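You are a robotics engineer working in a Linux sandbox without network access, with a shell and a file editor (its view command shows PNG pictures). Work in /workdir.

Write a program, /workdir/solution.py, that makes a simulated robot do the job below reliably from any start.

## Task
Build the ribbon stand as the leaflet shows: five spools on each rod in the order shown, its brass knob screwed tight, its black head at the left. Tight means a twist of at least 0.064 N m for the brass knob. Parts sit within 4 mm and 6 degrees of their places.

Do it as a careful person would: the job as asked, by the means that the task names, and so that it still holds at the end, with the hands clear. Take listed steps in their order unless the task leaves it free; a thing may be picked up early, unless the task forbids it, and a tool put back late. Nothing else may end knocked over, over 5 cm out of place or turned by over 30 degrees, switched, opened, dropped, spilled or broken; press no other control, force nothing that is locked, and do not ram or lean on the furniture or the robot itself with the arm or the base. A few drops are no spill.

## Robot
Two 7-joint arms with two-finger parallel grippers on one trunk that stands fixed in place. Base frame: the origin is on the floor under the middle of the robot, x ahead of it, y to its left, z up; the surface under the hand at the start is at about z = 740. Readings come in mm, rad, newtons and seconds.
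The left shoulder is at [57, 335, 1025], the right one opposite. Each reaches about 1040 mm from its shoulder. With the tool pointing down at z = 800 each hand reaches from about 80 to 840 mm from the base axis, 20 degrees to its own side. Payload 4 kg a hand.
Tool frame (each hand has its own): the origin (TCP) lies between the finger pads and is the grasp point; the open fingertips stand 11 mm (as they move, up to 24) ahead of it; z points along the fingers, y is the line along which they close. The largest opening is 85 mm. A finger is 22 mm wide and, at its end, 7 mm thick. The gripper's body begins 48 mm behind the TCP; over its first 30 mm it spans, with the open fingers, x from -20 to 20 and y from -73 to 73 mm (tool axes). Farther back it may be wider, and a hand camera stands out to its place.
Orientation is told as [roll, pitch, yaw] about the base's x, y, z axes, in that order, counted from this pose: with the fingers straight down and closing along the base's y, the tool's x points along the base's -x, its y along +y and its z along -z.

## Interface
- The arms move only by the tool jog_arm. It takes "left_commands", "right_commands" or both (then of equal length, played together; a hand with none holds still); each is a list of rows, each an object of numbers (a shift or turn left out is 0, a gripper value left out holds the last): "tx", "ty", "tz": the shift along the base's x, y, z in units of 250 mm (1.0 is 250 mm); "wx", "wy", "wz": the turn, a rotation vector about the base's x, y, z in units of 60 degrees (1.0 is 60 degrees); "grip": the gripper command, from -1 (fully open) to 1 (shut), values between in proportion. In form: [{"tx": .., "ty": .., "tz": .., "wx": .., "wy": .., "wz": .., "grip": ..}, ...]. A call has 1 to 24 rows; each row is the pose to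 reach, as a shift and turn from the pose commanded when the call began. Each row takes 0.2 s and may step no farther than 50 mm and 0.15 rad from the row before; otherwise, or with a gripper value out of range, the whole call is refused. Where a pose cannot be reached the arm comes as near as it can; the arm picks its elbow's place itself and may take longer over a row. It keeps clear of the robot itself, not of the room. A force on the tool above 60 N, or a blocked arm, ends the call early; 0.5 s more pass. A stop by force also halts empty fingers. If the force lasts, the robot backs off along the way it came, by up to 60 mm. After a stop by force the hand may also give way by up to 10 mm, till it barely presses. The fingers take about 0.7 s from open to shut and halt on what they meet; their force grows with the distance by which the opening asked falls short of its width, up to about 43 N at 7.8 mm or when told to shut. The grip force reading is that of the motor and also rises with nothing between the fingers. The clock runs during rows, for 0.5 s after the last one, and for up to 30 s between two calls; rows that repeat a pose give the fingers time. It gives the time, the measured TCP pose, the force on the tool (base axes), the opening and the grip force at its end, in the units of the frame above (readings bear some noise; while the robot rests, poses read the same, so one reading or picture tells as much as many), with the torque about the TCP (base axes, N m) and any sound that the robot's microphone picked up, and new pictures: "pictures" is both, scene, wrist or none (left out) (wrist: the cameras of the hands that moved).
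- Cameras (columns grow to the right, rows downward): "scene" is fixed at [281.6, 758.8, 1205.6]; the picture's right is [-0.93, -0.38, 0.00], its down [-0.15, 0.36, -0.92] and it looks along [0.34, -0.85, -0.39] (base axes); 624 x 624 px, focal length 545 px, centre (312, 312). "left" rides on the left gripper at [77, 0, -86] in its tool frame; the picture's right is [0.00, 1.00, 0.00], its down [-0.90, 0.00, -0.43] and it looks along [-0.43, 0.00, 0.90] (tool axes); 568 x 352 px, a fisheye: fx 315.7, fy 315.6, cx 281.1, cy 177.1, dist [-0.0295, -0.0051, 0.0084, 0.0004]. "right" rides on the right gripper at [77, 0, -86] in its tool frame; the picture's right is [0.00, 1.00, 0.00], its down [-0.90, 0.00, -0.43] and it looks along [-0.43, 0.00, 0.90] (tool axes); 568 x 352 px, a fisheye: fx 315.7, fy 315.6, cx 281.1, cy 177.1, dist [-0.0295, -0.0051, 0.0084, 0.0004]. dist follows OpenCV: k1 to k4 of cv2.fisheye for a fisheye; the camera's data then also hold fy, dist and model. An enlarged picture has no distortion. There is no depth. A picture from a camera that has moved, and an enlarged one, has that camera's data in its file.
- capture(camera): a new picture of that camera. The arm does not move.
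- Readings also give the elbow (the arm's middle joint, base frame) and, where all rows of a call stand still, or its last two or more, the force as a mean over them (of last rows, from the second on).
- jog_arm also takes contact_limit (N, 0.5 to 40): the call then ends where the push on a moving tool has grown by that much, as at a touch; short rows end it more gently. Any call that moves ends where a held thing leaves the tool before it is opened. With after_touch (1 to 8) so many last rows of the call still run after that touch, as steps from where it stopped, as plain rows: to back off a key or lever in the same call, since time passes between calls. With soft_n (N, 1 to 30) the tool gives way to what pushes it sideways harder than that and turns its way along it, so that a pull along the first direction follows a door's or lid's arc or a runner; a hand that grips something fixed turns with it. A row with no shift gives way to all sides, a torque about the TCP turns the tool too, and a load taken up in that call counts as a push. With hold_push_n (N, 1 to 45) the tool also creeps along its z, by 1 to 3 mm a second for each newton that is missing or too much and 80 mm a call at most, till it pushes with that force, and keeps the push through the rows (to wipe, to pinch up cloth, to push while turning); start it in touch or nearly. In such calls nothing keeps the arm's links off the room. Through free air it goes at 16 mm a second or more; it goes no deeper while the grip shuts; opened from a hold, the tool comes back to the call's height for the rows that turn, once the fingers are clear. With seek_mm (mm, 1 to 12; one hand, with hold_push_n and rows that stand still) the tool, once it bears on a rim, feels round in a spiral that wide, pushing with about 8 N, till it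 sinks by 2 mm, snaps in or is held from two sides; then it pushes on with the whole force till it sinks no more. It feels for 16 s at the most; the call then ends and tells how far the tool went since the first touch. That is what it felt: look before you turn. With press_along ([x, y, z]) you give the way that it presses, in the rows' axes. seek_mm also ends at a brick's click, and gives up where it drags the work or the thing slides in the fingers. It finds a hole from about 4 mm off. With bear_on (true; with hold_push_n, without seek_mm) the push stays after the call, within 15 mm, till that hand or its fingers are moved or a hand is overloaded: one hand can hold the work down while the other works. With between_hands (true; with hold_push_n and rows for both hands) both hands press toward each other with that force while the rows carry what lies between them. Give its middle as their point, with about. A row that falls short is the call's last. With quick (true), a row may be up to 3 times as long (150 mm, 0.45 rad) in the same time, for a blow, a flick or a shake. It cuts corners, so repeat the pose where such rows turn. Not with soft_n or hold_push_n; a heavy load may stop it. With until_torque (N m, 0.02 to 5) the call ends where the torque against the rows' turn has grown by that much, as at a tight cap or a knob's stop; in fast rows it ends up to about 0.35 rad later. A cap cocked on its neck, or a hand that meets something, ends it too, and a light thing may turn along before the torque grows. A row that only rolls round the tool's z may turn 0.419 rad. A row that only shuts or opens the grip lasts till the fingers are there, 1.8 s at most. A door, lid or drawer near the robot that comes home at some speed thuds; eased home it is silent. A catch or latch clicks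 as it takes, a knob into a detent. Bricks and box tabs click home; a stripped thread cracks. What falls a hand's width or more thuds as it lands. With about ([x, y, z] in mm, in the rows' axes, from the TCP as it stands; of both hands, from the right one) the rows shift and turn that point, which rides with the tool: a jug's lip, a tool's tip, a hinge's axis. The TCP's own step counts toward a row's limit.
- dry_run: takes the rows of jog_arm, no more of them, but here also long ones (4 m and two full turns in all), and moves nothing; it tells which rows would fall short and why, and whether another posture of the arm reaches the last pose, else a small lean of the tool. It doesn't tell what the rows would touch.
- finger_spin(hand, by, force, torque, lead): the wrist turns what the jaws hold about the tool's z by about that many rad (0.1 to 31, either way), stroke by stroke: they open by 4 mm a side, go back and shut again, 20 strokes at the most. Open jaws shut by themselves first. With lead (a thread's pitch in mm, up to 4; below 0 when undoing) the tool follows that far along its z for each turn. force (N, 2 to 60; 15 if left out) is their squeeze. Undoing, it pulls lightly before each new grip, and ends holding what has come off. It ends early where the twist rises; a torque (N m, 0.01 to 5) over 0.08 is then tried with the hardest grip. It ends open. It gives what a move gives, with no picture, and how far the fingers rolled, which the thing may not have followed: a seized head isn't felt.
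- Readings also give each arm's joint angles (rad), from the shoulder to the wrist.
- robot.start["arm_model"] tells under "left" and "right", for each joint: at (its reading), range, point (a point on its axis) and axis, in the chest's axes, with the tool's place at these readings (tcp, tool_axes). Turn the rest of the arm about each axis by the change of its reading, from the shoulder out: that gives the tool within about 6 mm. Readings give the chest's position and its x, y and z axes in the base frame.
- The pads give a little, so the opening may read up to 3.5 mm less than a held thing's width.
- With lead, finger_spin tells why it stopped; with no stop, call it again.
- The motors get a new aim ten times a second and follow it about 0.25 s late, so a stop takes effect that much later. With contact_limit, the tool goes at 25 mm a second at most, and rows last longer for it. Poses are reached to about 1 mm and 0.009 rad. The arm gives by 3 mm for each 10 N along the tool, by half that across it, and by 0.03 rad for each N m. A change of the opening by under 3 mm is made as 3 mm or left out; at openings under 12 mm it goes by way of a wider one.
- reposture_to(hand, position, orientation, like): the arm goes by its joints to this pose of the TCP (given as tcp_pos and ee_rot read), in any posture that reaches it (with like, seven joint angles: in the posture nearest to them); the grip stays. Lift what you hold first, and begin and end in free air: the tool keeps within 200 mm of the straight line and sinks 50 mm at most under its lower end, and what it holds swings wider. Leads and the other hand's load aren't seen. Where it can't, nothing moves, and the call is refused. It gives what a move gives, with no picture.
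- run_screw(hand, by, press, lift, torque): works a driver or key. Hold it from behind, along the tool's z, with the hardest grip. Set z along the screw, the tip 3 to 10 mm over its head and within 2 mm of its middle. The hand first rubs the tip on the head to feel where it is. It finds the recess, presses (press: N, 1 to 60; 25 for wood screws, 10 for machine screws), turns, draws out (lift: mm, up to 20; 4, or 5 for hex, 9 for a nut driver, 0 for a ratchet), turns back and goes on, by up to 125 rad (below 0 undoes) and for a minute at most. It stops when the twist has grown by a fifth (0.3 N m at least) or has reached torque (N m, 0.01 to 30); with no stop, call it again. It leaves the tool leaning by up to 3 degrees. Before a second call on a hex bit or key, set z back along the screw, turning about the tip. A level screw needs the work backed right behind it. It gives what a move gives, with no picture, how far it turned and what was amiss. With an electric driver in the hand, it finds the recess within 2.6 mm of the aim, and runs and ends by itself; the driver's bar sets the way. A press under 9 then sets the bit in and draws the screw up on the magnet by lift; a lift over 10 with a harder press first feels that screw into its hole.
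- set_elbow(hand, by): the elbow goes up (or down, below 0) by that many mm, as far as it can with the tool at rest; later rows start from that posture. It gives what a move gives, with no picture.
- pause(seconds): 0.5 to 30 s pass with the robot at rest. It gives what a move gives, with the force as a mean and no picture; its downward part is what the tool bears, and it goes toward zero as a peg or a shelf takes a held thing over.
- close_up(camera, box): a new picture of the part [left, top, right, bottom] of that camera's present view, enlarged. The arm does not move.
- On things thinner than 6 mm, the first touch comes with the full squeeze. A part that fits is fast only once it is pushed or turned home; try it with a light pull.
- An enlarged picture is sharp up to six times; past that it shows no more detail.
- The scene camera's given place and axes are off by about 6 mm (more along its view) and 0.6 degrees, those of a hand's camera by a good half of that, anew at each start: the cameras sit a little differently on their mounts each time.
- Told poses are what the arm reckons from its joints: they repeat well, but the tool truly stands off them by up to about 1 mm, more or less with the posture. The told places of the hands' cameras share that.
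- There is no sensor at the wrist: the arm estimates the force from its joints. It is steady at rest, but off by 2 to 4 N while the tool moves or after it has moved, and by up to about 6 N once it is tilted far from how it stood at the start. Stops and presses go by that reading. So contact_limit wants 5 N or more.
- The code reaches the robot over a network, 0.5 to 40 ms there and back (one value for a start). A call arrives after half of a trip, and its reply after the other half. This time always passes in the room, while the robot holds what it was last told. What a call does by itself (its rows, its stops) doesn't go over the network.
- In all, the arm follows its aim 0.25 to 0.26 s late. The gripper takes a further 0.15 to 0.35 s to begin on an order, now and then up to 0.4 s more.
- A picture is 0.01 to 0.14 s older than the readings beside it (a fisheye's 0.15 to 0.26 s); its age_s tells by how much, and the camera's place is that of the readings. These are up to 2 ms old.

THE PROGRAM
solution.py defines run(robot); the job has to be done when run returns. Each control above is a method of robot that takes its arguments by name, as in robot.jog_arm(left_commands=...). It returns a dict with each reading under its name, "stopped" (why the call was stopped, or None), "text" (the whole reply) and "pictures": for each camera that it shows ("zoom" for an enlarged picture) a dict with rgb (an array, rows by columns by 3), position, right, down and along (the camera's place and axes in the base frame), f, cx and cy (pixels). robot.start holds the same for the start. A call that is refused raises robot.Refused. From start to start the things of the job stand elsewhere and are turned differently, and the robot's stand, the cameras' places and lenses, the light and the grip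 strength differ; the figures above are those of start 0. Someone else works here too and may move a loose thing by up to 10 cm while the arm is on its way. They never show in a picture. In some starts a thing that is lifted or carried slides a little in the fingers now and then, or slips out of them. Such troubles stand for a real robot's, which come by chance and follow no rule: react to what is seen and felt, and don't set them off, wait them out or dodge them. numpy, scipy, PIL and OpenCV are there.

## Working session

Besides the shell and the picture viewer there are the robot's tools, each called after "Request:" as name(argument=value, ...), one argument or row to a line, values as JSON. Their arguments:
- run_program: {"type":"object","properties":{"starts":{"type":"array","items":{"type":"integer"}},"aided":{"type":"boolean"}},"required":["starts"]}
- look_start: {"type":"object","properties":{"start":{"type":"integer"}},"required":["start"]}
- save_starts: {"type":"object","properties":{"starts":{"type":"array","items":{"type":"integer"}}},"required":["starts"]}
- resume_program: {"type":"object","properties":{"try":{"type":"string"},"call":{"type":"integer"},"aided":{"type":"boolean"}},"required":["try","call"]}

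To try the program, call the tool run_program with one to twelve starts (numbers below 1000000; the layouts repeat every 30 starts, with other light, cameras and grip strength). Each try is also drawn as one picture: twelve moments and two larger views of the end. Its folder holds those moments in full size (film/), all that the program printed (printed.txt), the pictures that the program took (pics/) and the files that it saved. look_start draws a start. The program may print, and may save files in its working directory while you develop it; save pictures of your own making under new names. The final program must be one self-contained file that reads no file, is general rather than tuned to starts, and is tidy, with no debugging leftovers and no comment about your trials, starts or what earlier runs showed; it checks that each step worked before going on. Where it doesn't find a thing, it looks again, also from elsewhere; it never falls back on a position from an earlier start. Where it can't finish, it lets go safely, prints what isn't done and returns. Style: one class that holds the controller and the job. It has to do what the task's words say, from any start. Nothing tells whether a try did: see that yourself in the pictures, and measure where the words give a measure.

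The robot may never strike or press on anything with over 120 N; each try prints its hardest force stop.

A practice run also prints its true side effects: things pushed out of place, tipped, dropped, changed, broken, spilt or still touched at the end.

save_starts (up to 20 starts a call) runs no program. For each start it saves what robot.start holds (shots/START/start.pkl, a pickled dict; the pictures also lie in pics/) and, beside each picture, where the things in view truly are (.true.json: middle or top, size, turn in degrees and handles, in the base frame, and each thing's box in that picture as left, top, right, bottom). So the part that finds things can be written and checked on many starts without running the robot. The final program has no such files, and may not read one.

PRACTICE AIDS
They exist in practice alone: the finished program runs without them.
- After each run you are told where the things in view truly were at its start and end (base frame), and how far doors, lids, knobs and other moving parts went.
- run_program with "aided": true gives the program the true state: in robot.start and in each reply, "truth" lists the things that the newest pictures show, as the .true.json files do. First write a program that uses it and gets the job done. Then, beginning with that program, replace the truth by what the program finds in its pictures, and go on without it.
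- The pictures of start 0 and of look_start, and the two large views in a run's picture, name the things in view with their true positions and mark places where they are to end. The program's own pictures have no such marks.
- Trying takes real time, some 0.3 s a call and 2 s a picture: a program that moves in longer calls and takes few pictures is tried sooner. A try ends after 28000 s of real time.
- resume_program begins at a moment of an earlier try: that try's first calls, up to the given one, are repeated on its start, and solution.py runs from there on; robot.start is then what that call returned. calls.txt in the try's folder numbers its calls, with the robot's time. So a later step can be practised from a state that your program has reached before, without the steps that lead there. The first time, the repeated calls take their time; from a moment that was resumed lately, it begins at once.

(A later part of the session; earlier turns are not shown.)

View /workdir/v/m_054_start21.png

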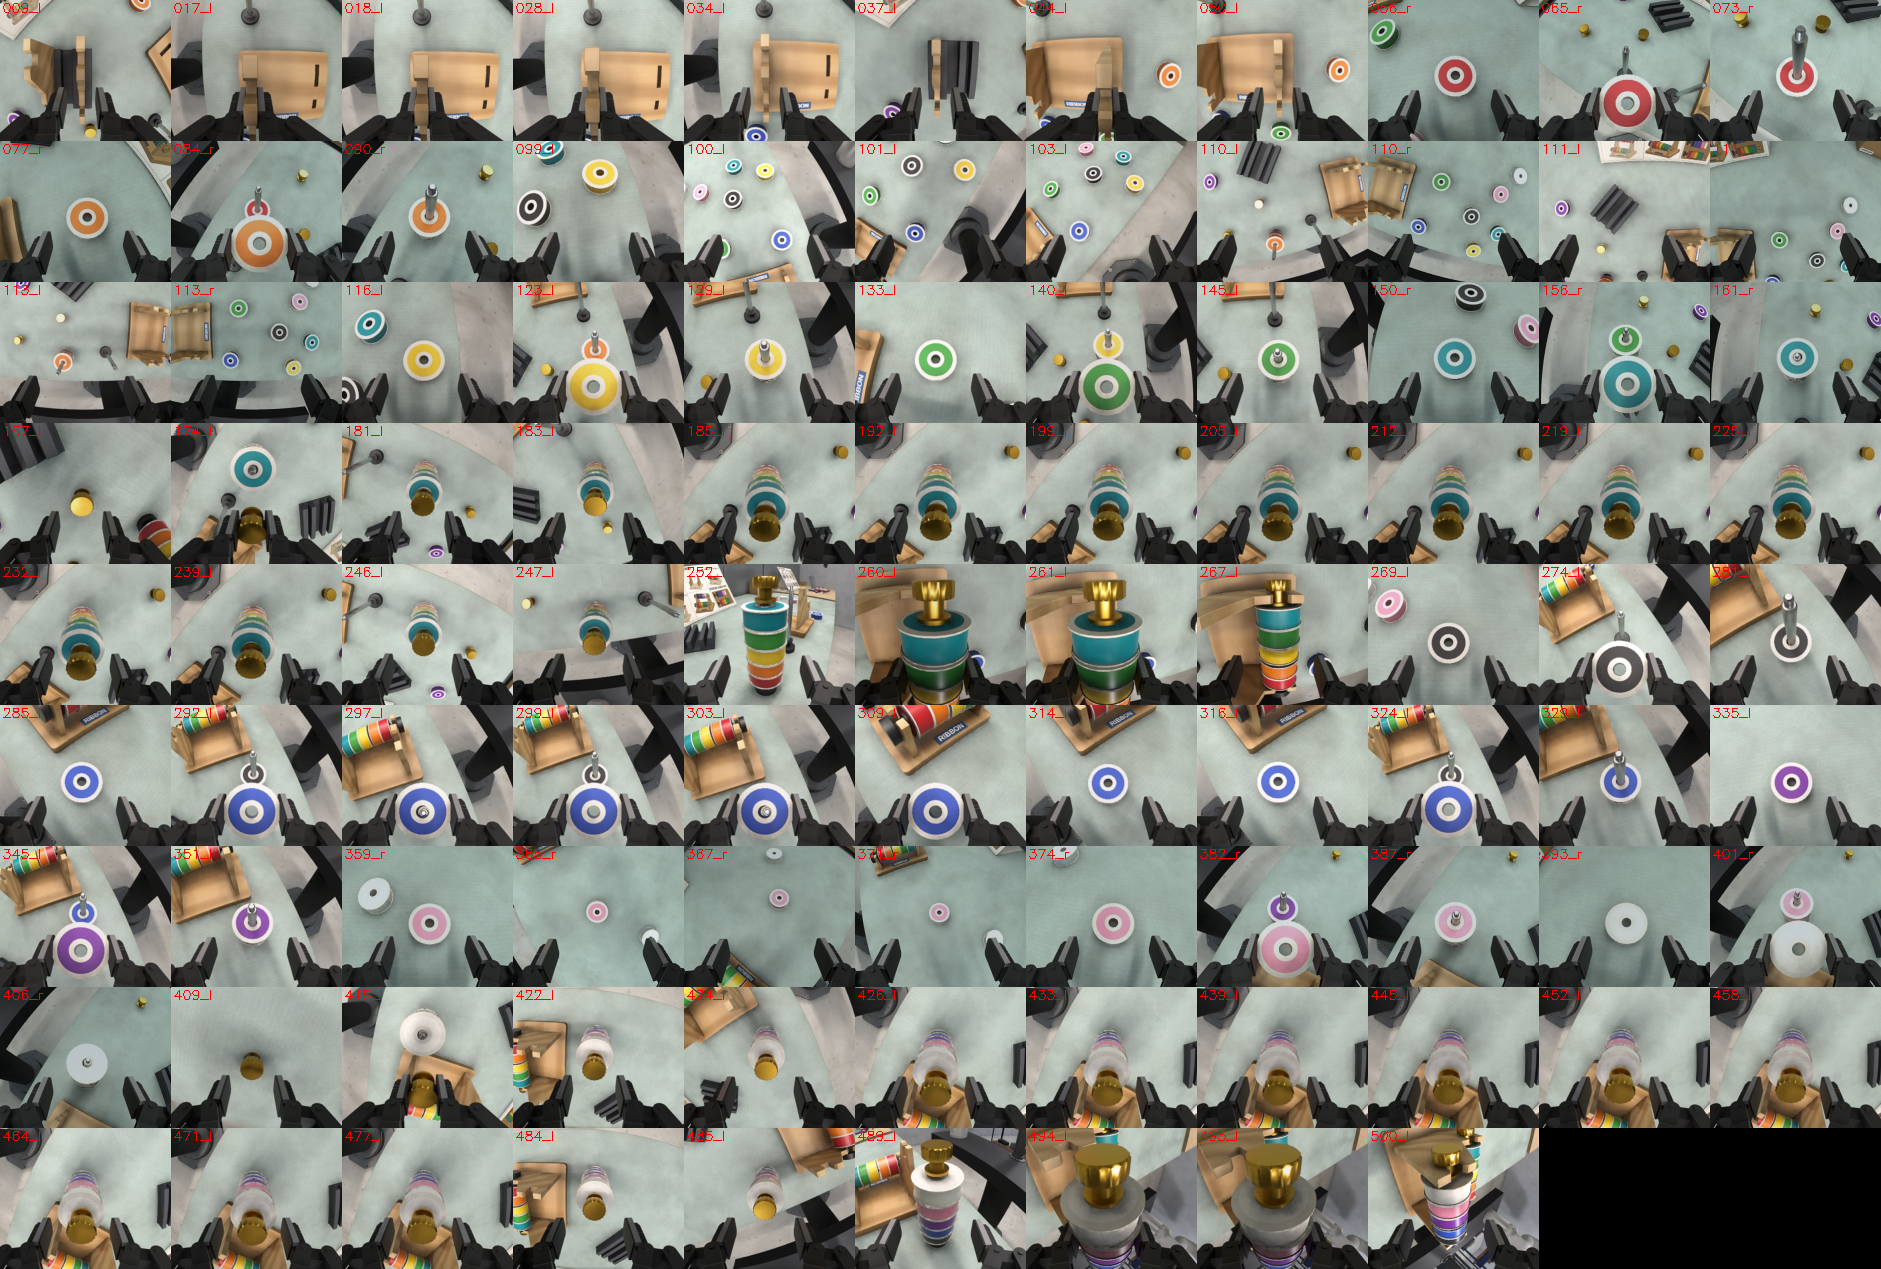

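```bash
cd /workdir && ls -la solution.py final_v10.py && cmp solution.py final_v10.py && ls v/m_054_* && wc -l solution.py
```

```text
-rw-r--r-- 1 agent agent 83988 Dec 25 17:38 final_v10.py
-rw-r--r-- 1 agent agent 83988 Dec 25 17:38 solution.py
v/m_054_start20.png
v/m_054_start21.png
v/m_054_start212.png
v/m_054_start22.png
v/m_054_start228.png
v/m_054_start23.png
v/m_054_start24.png
v/m_054_start25.png
v/m_054_start26.png
v/m_054_start27.png
v/m_054_start28.png
v/m_054_start29.png
1665 solution.py
```

View /workdir/v/m_054_start20.png

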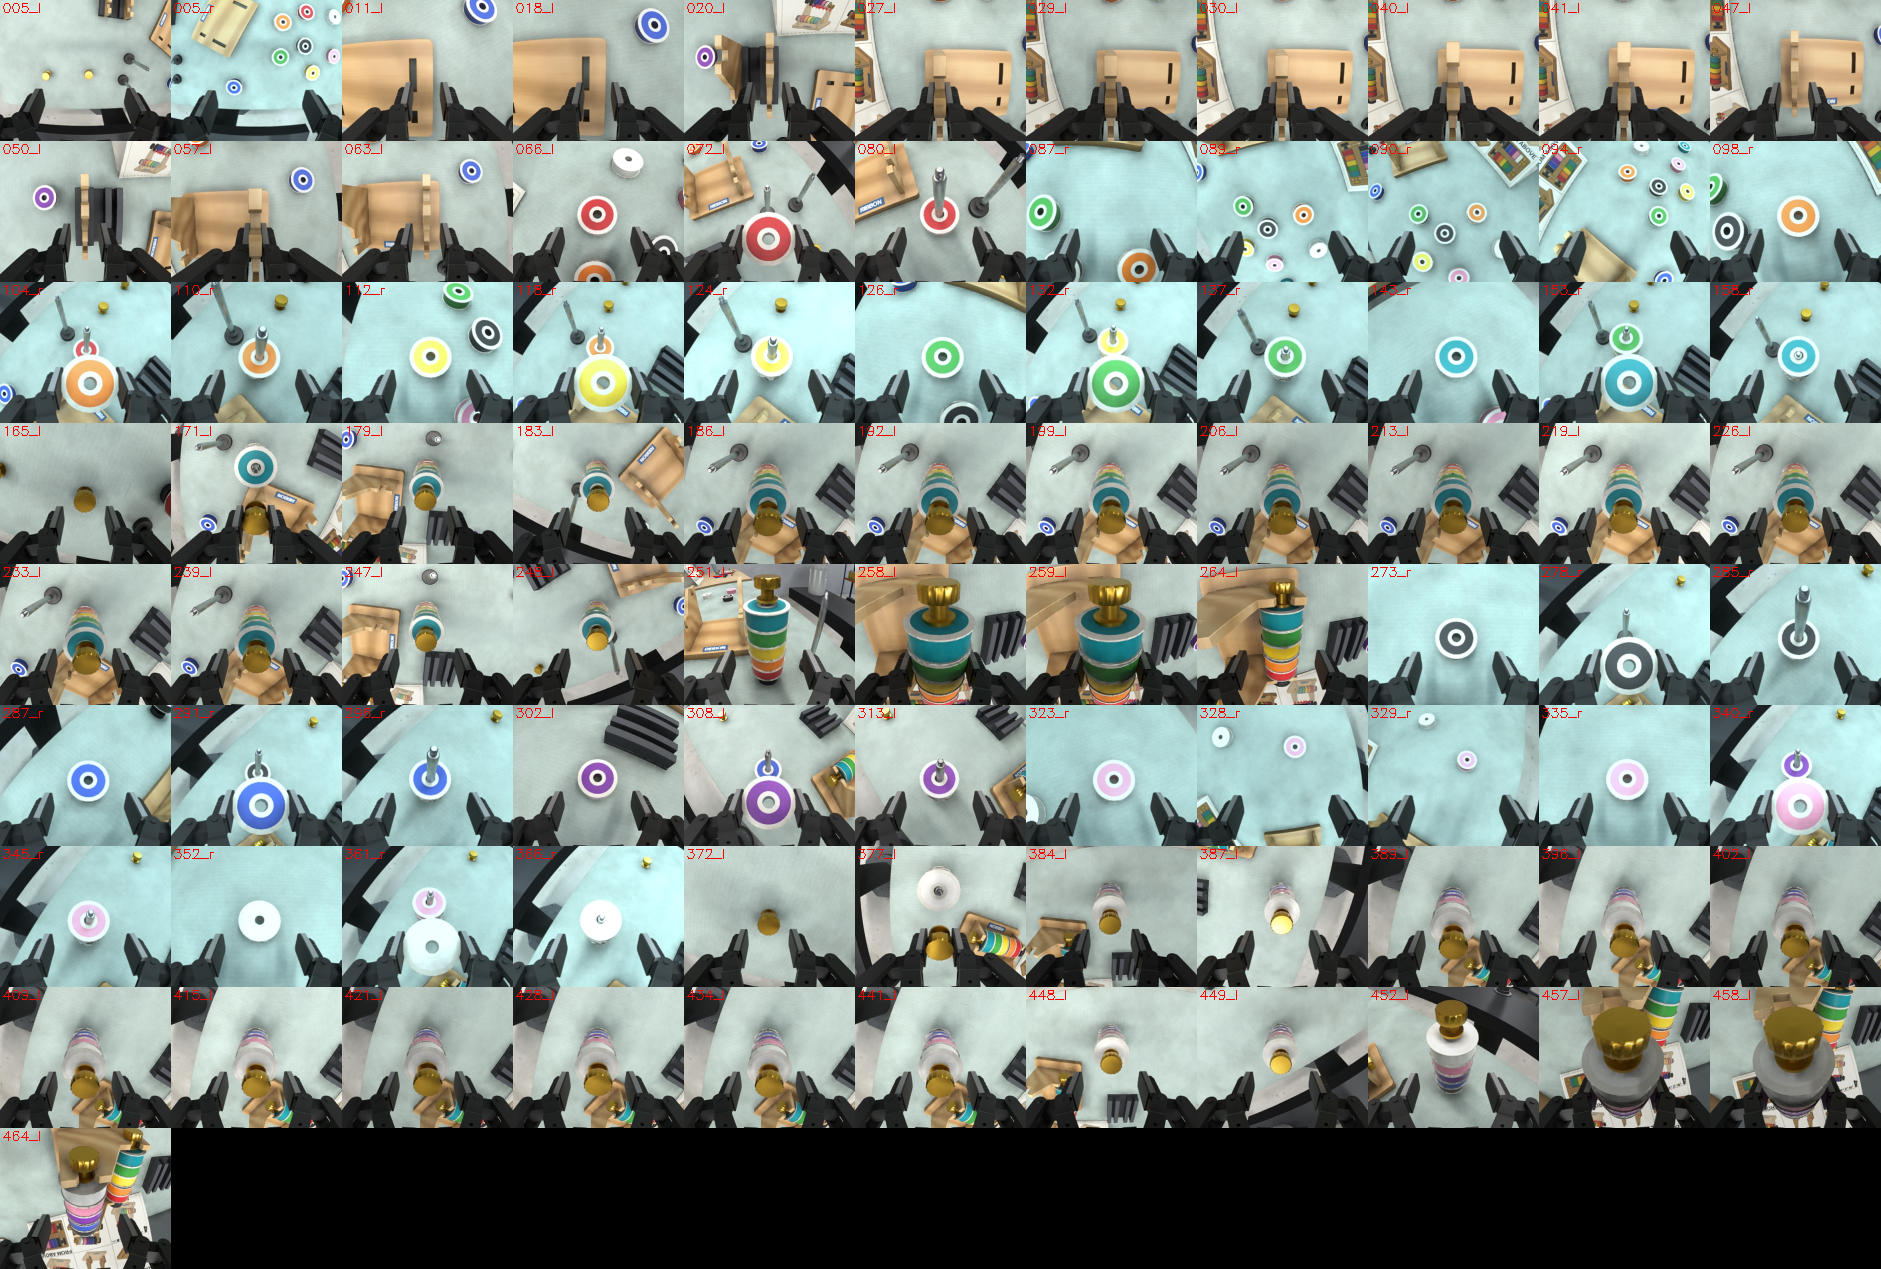

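View /workdir/v/m_054_start22.png

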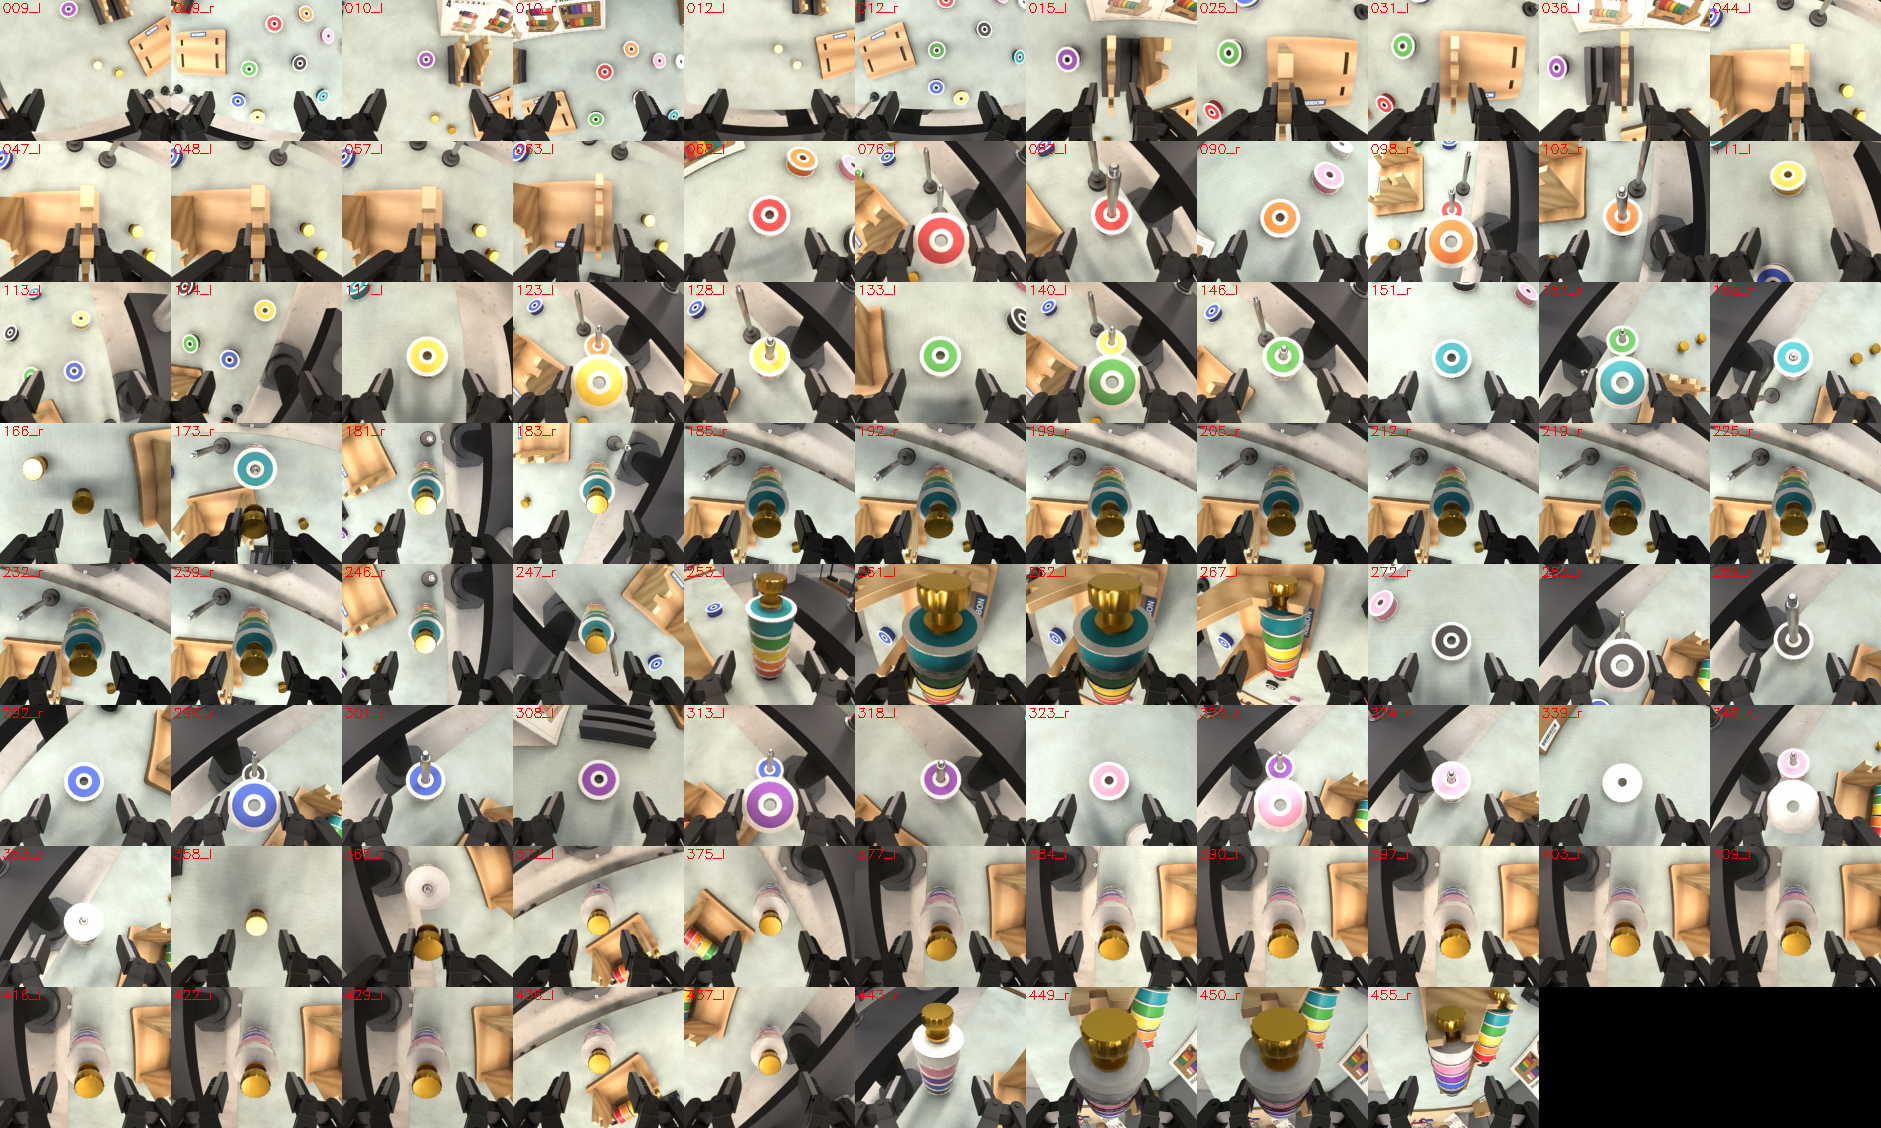

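View /workdir/v/m_054_start228.png

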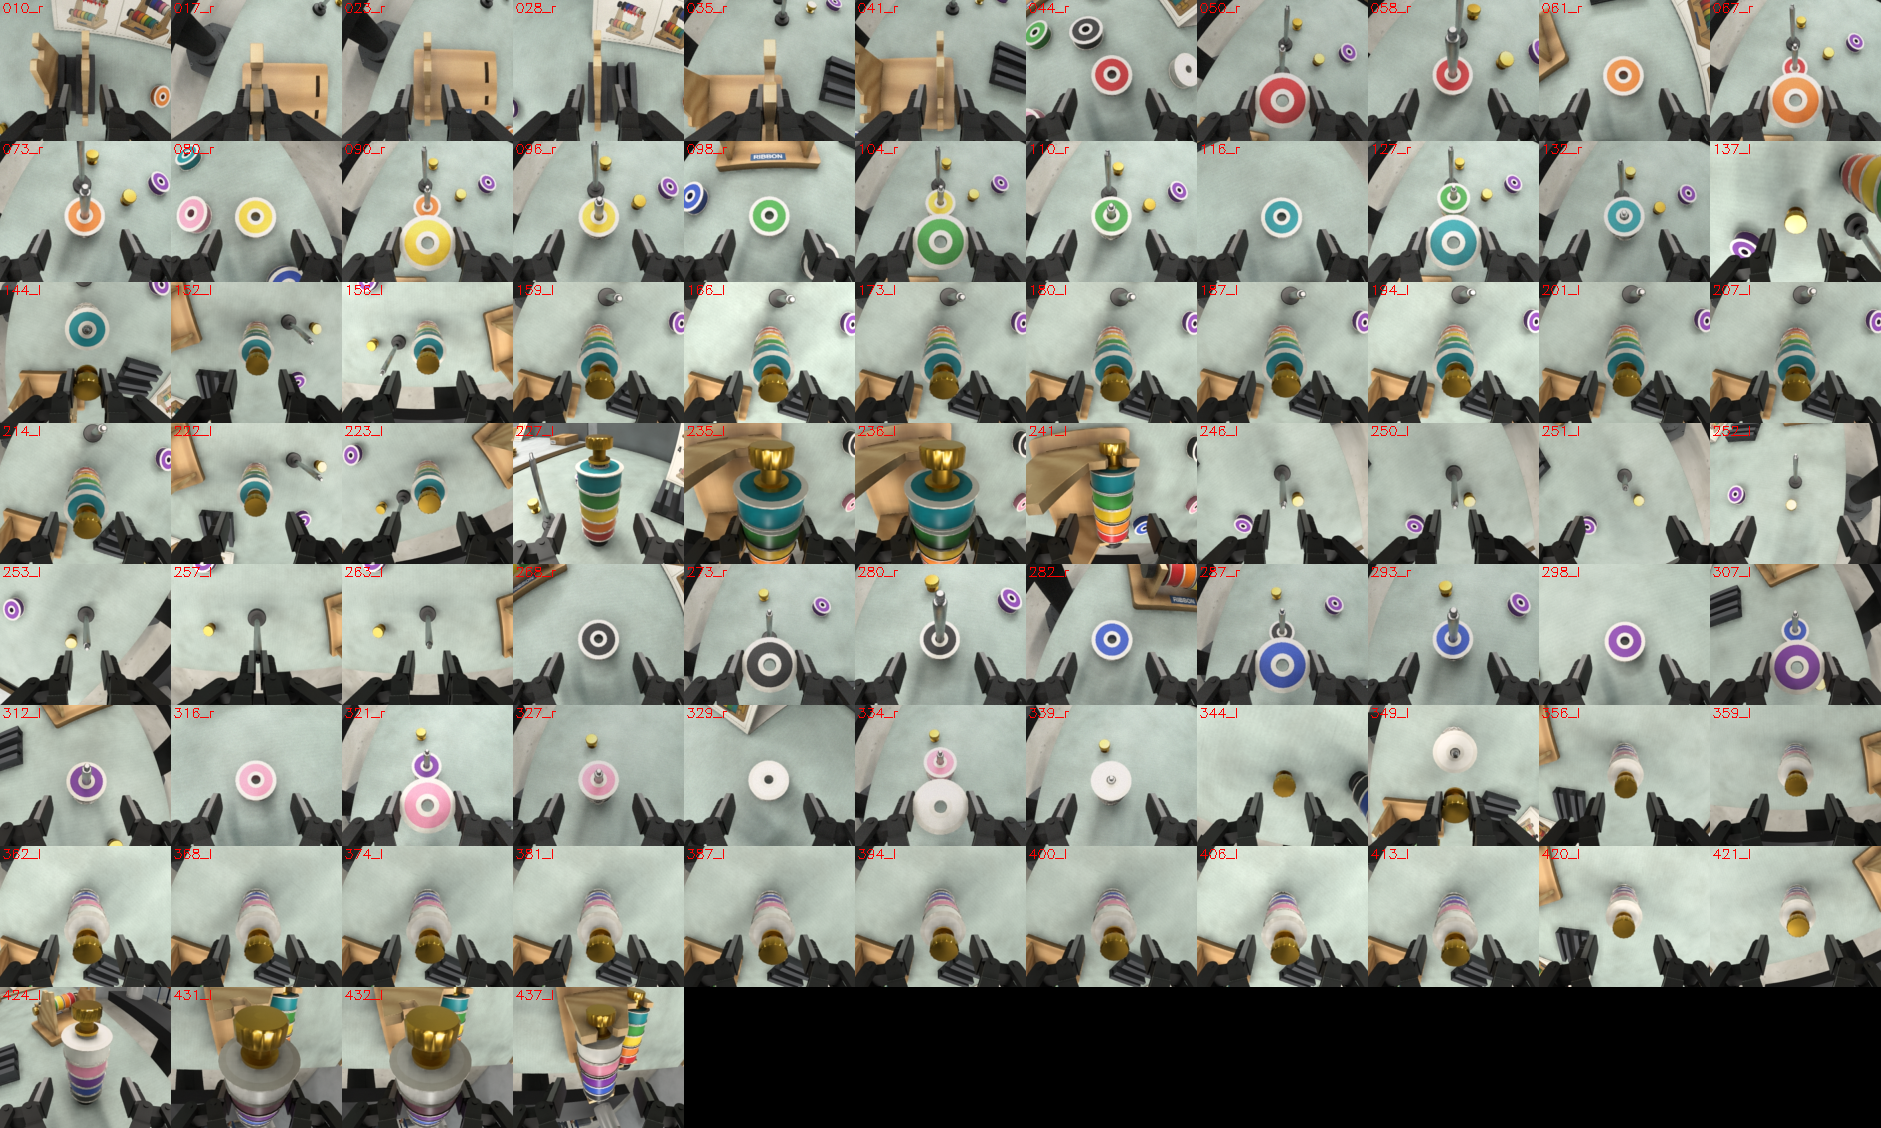

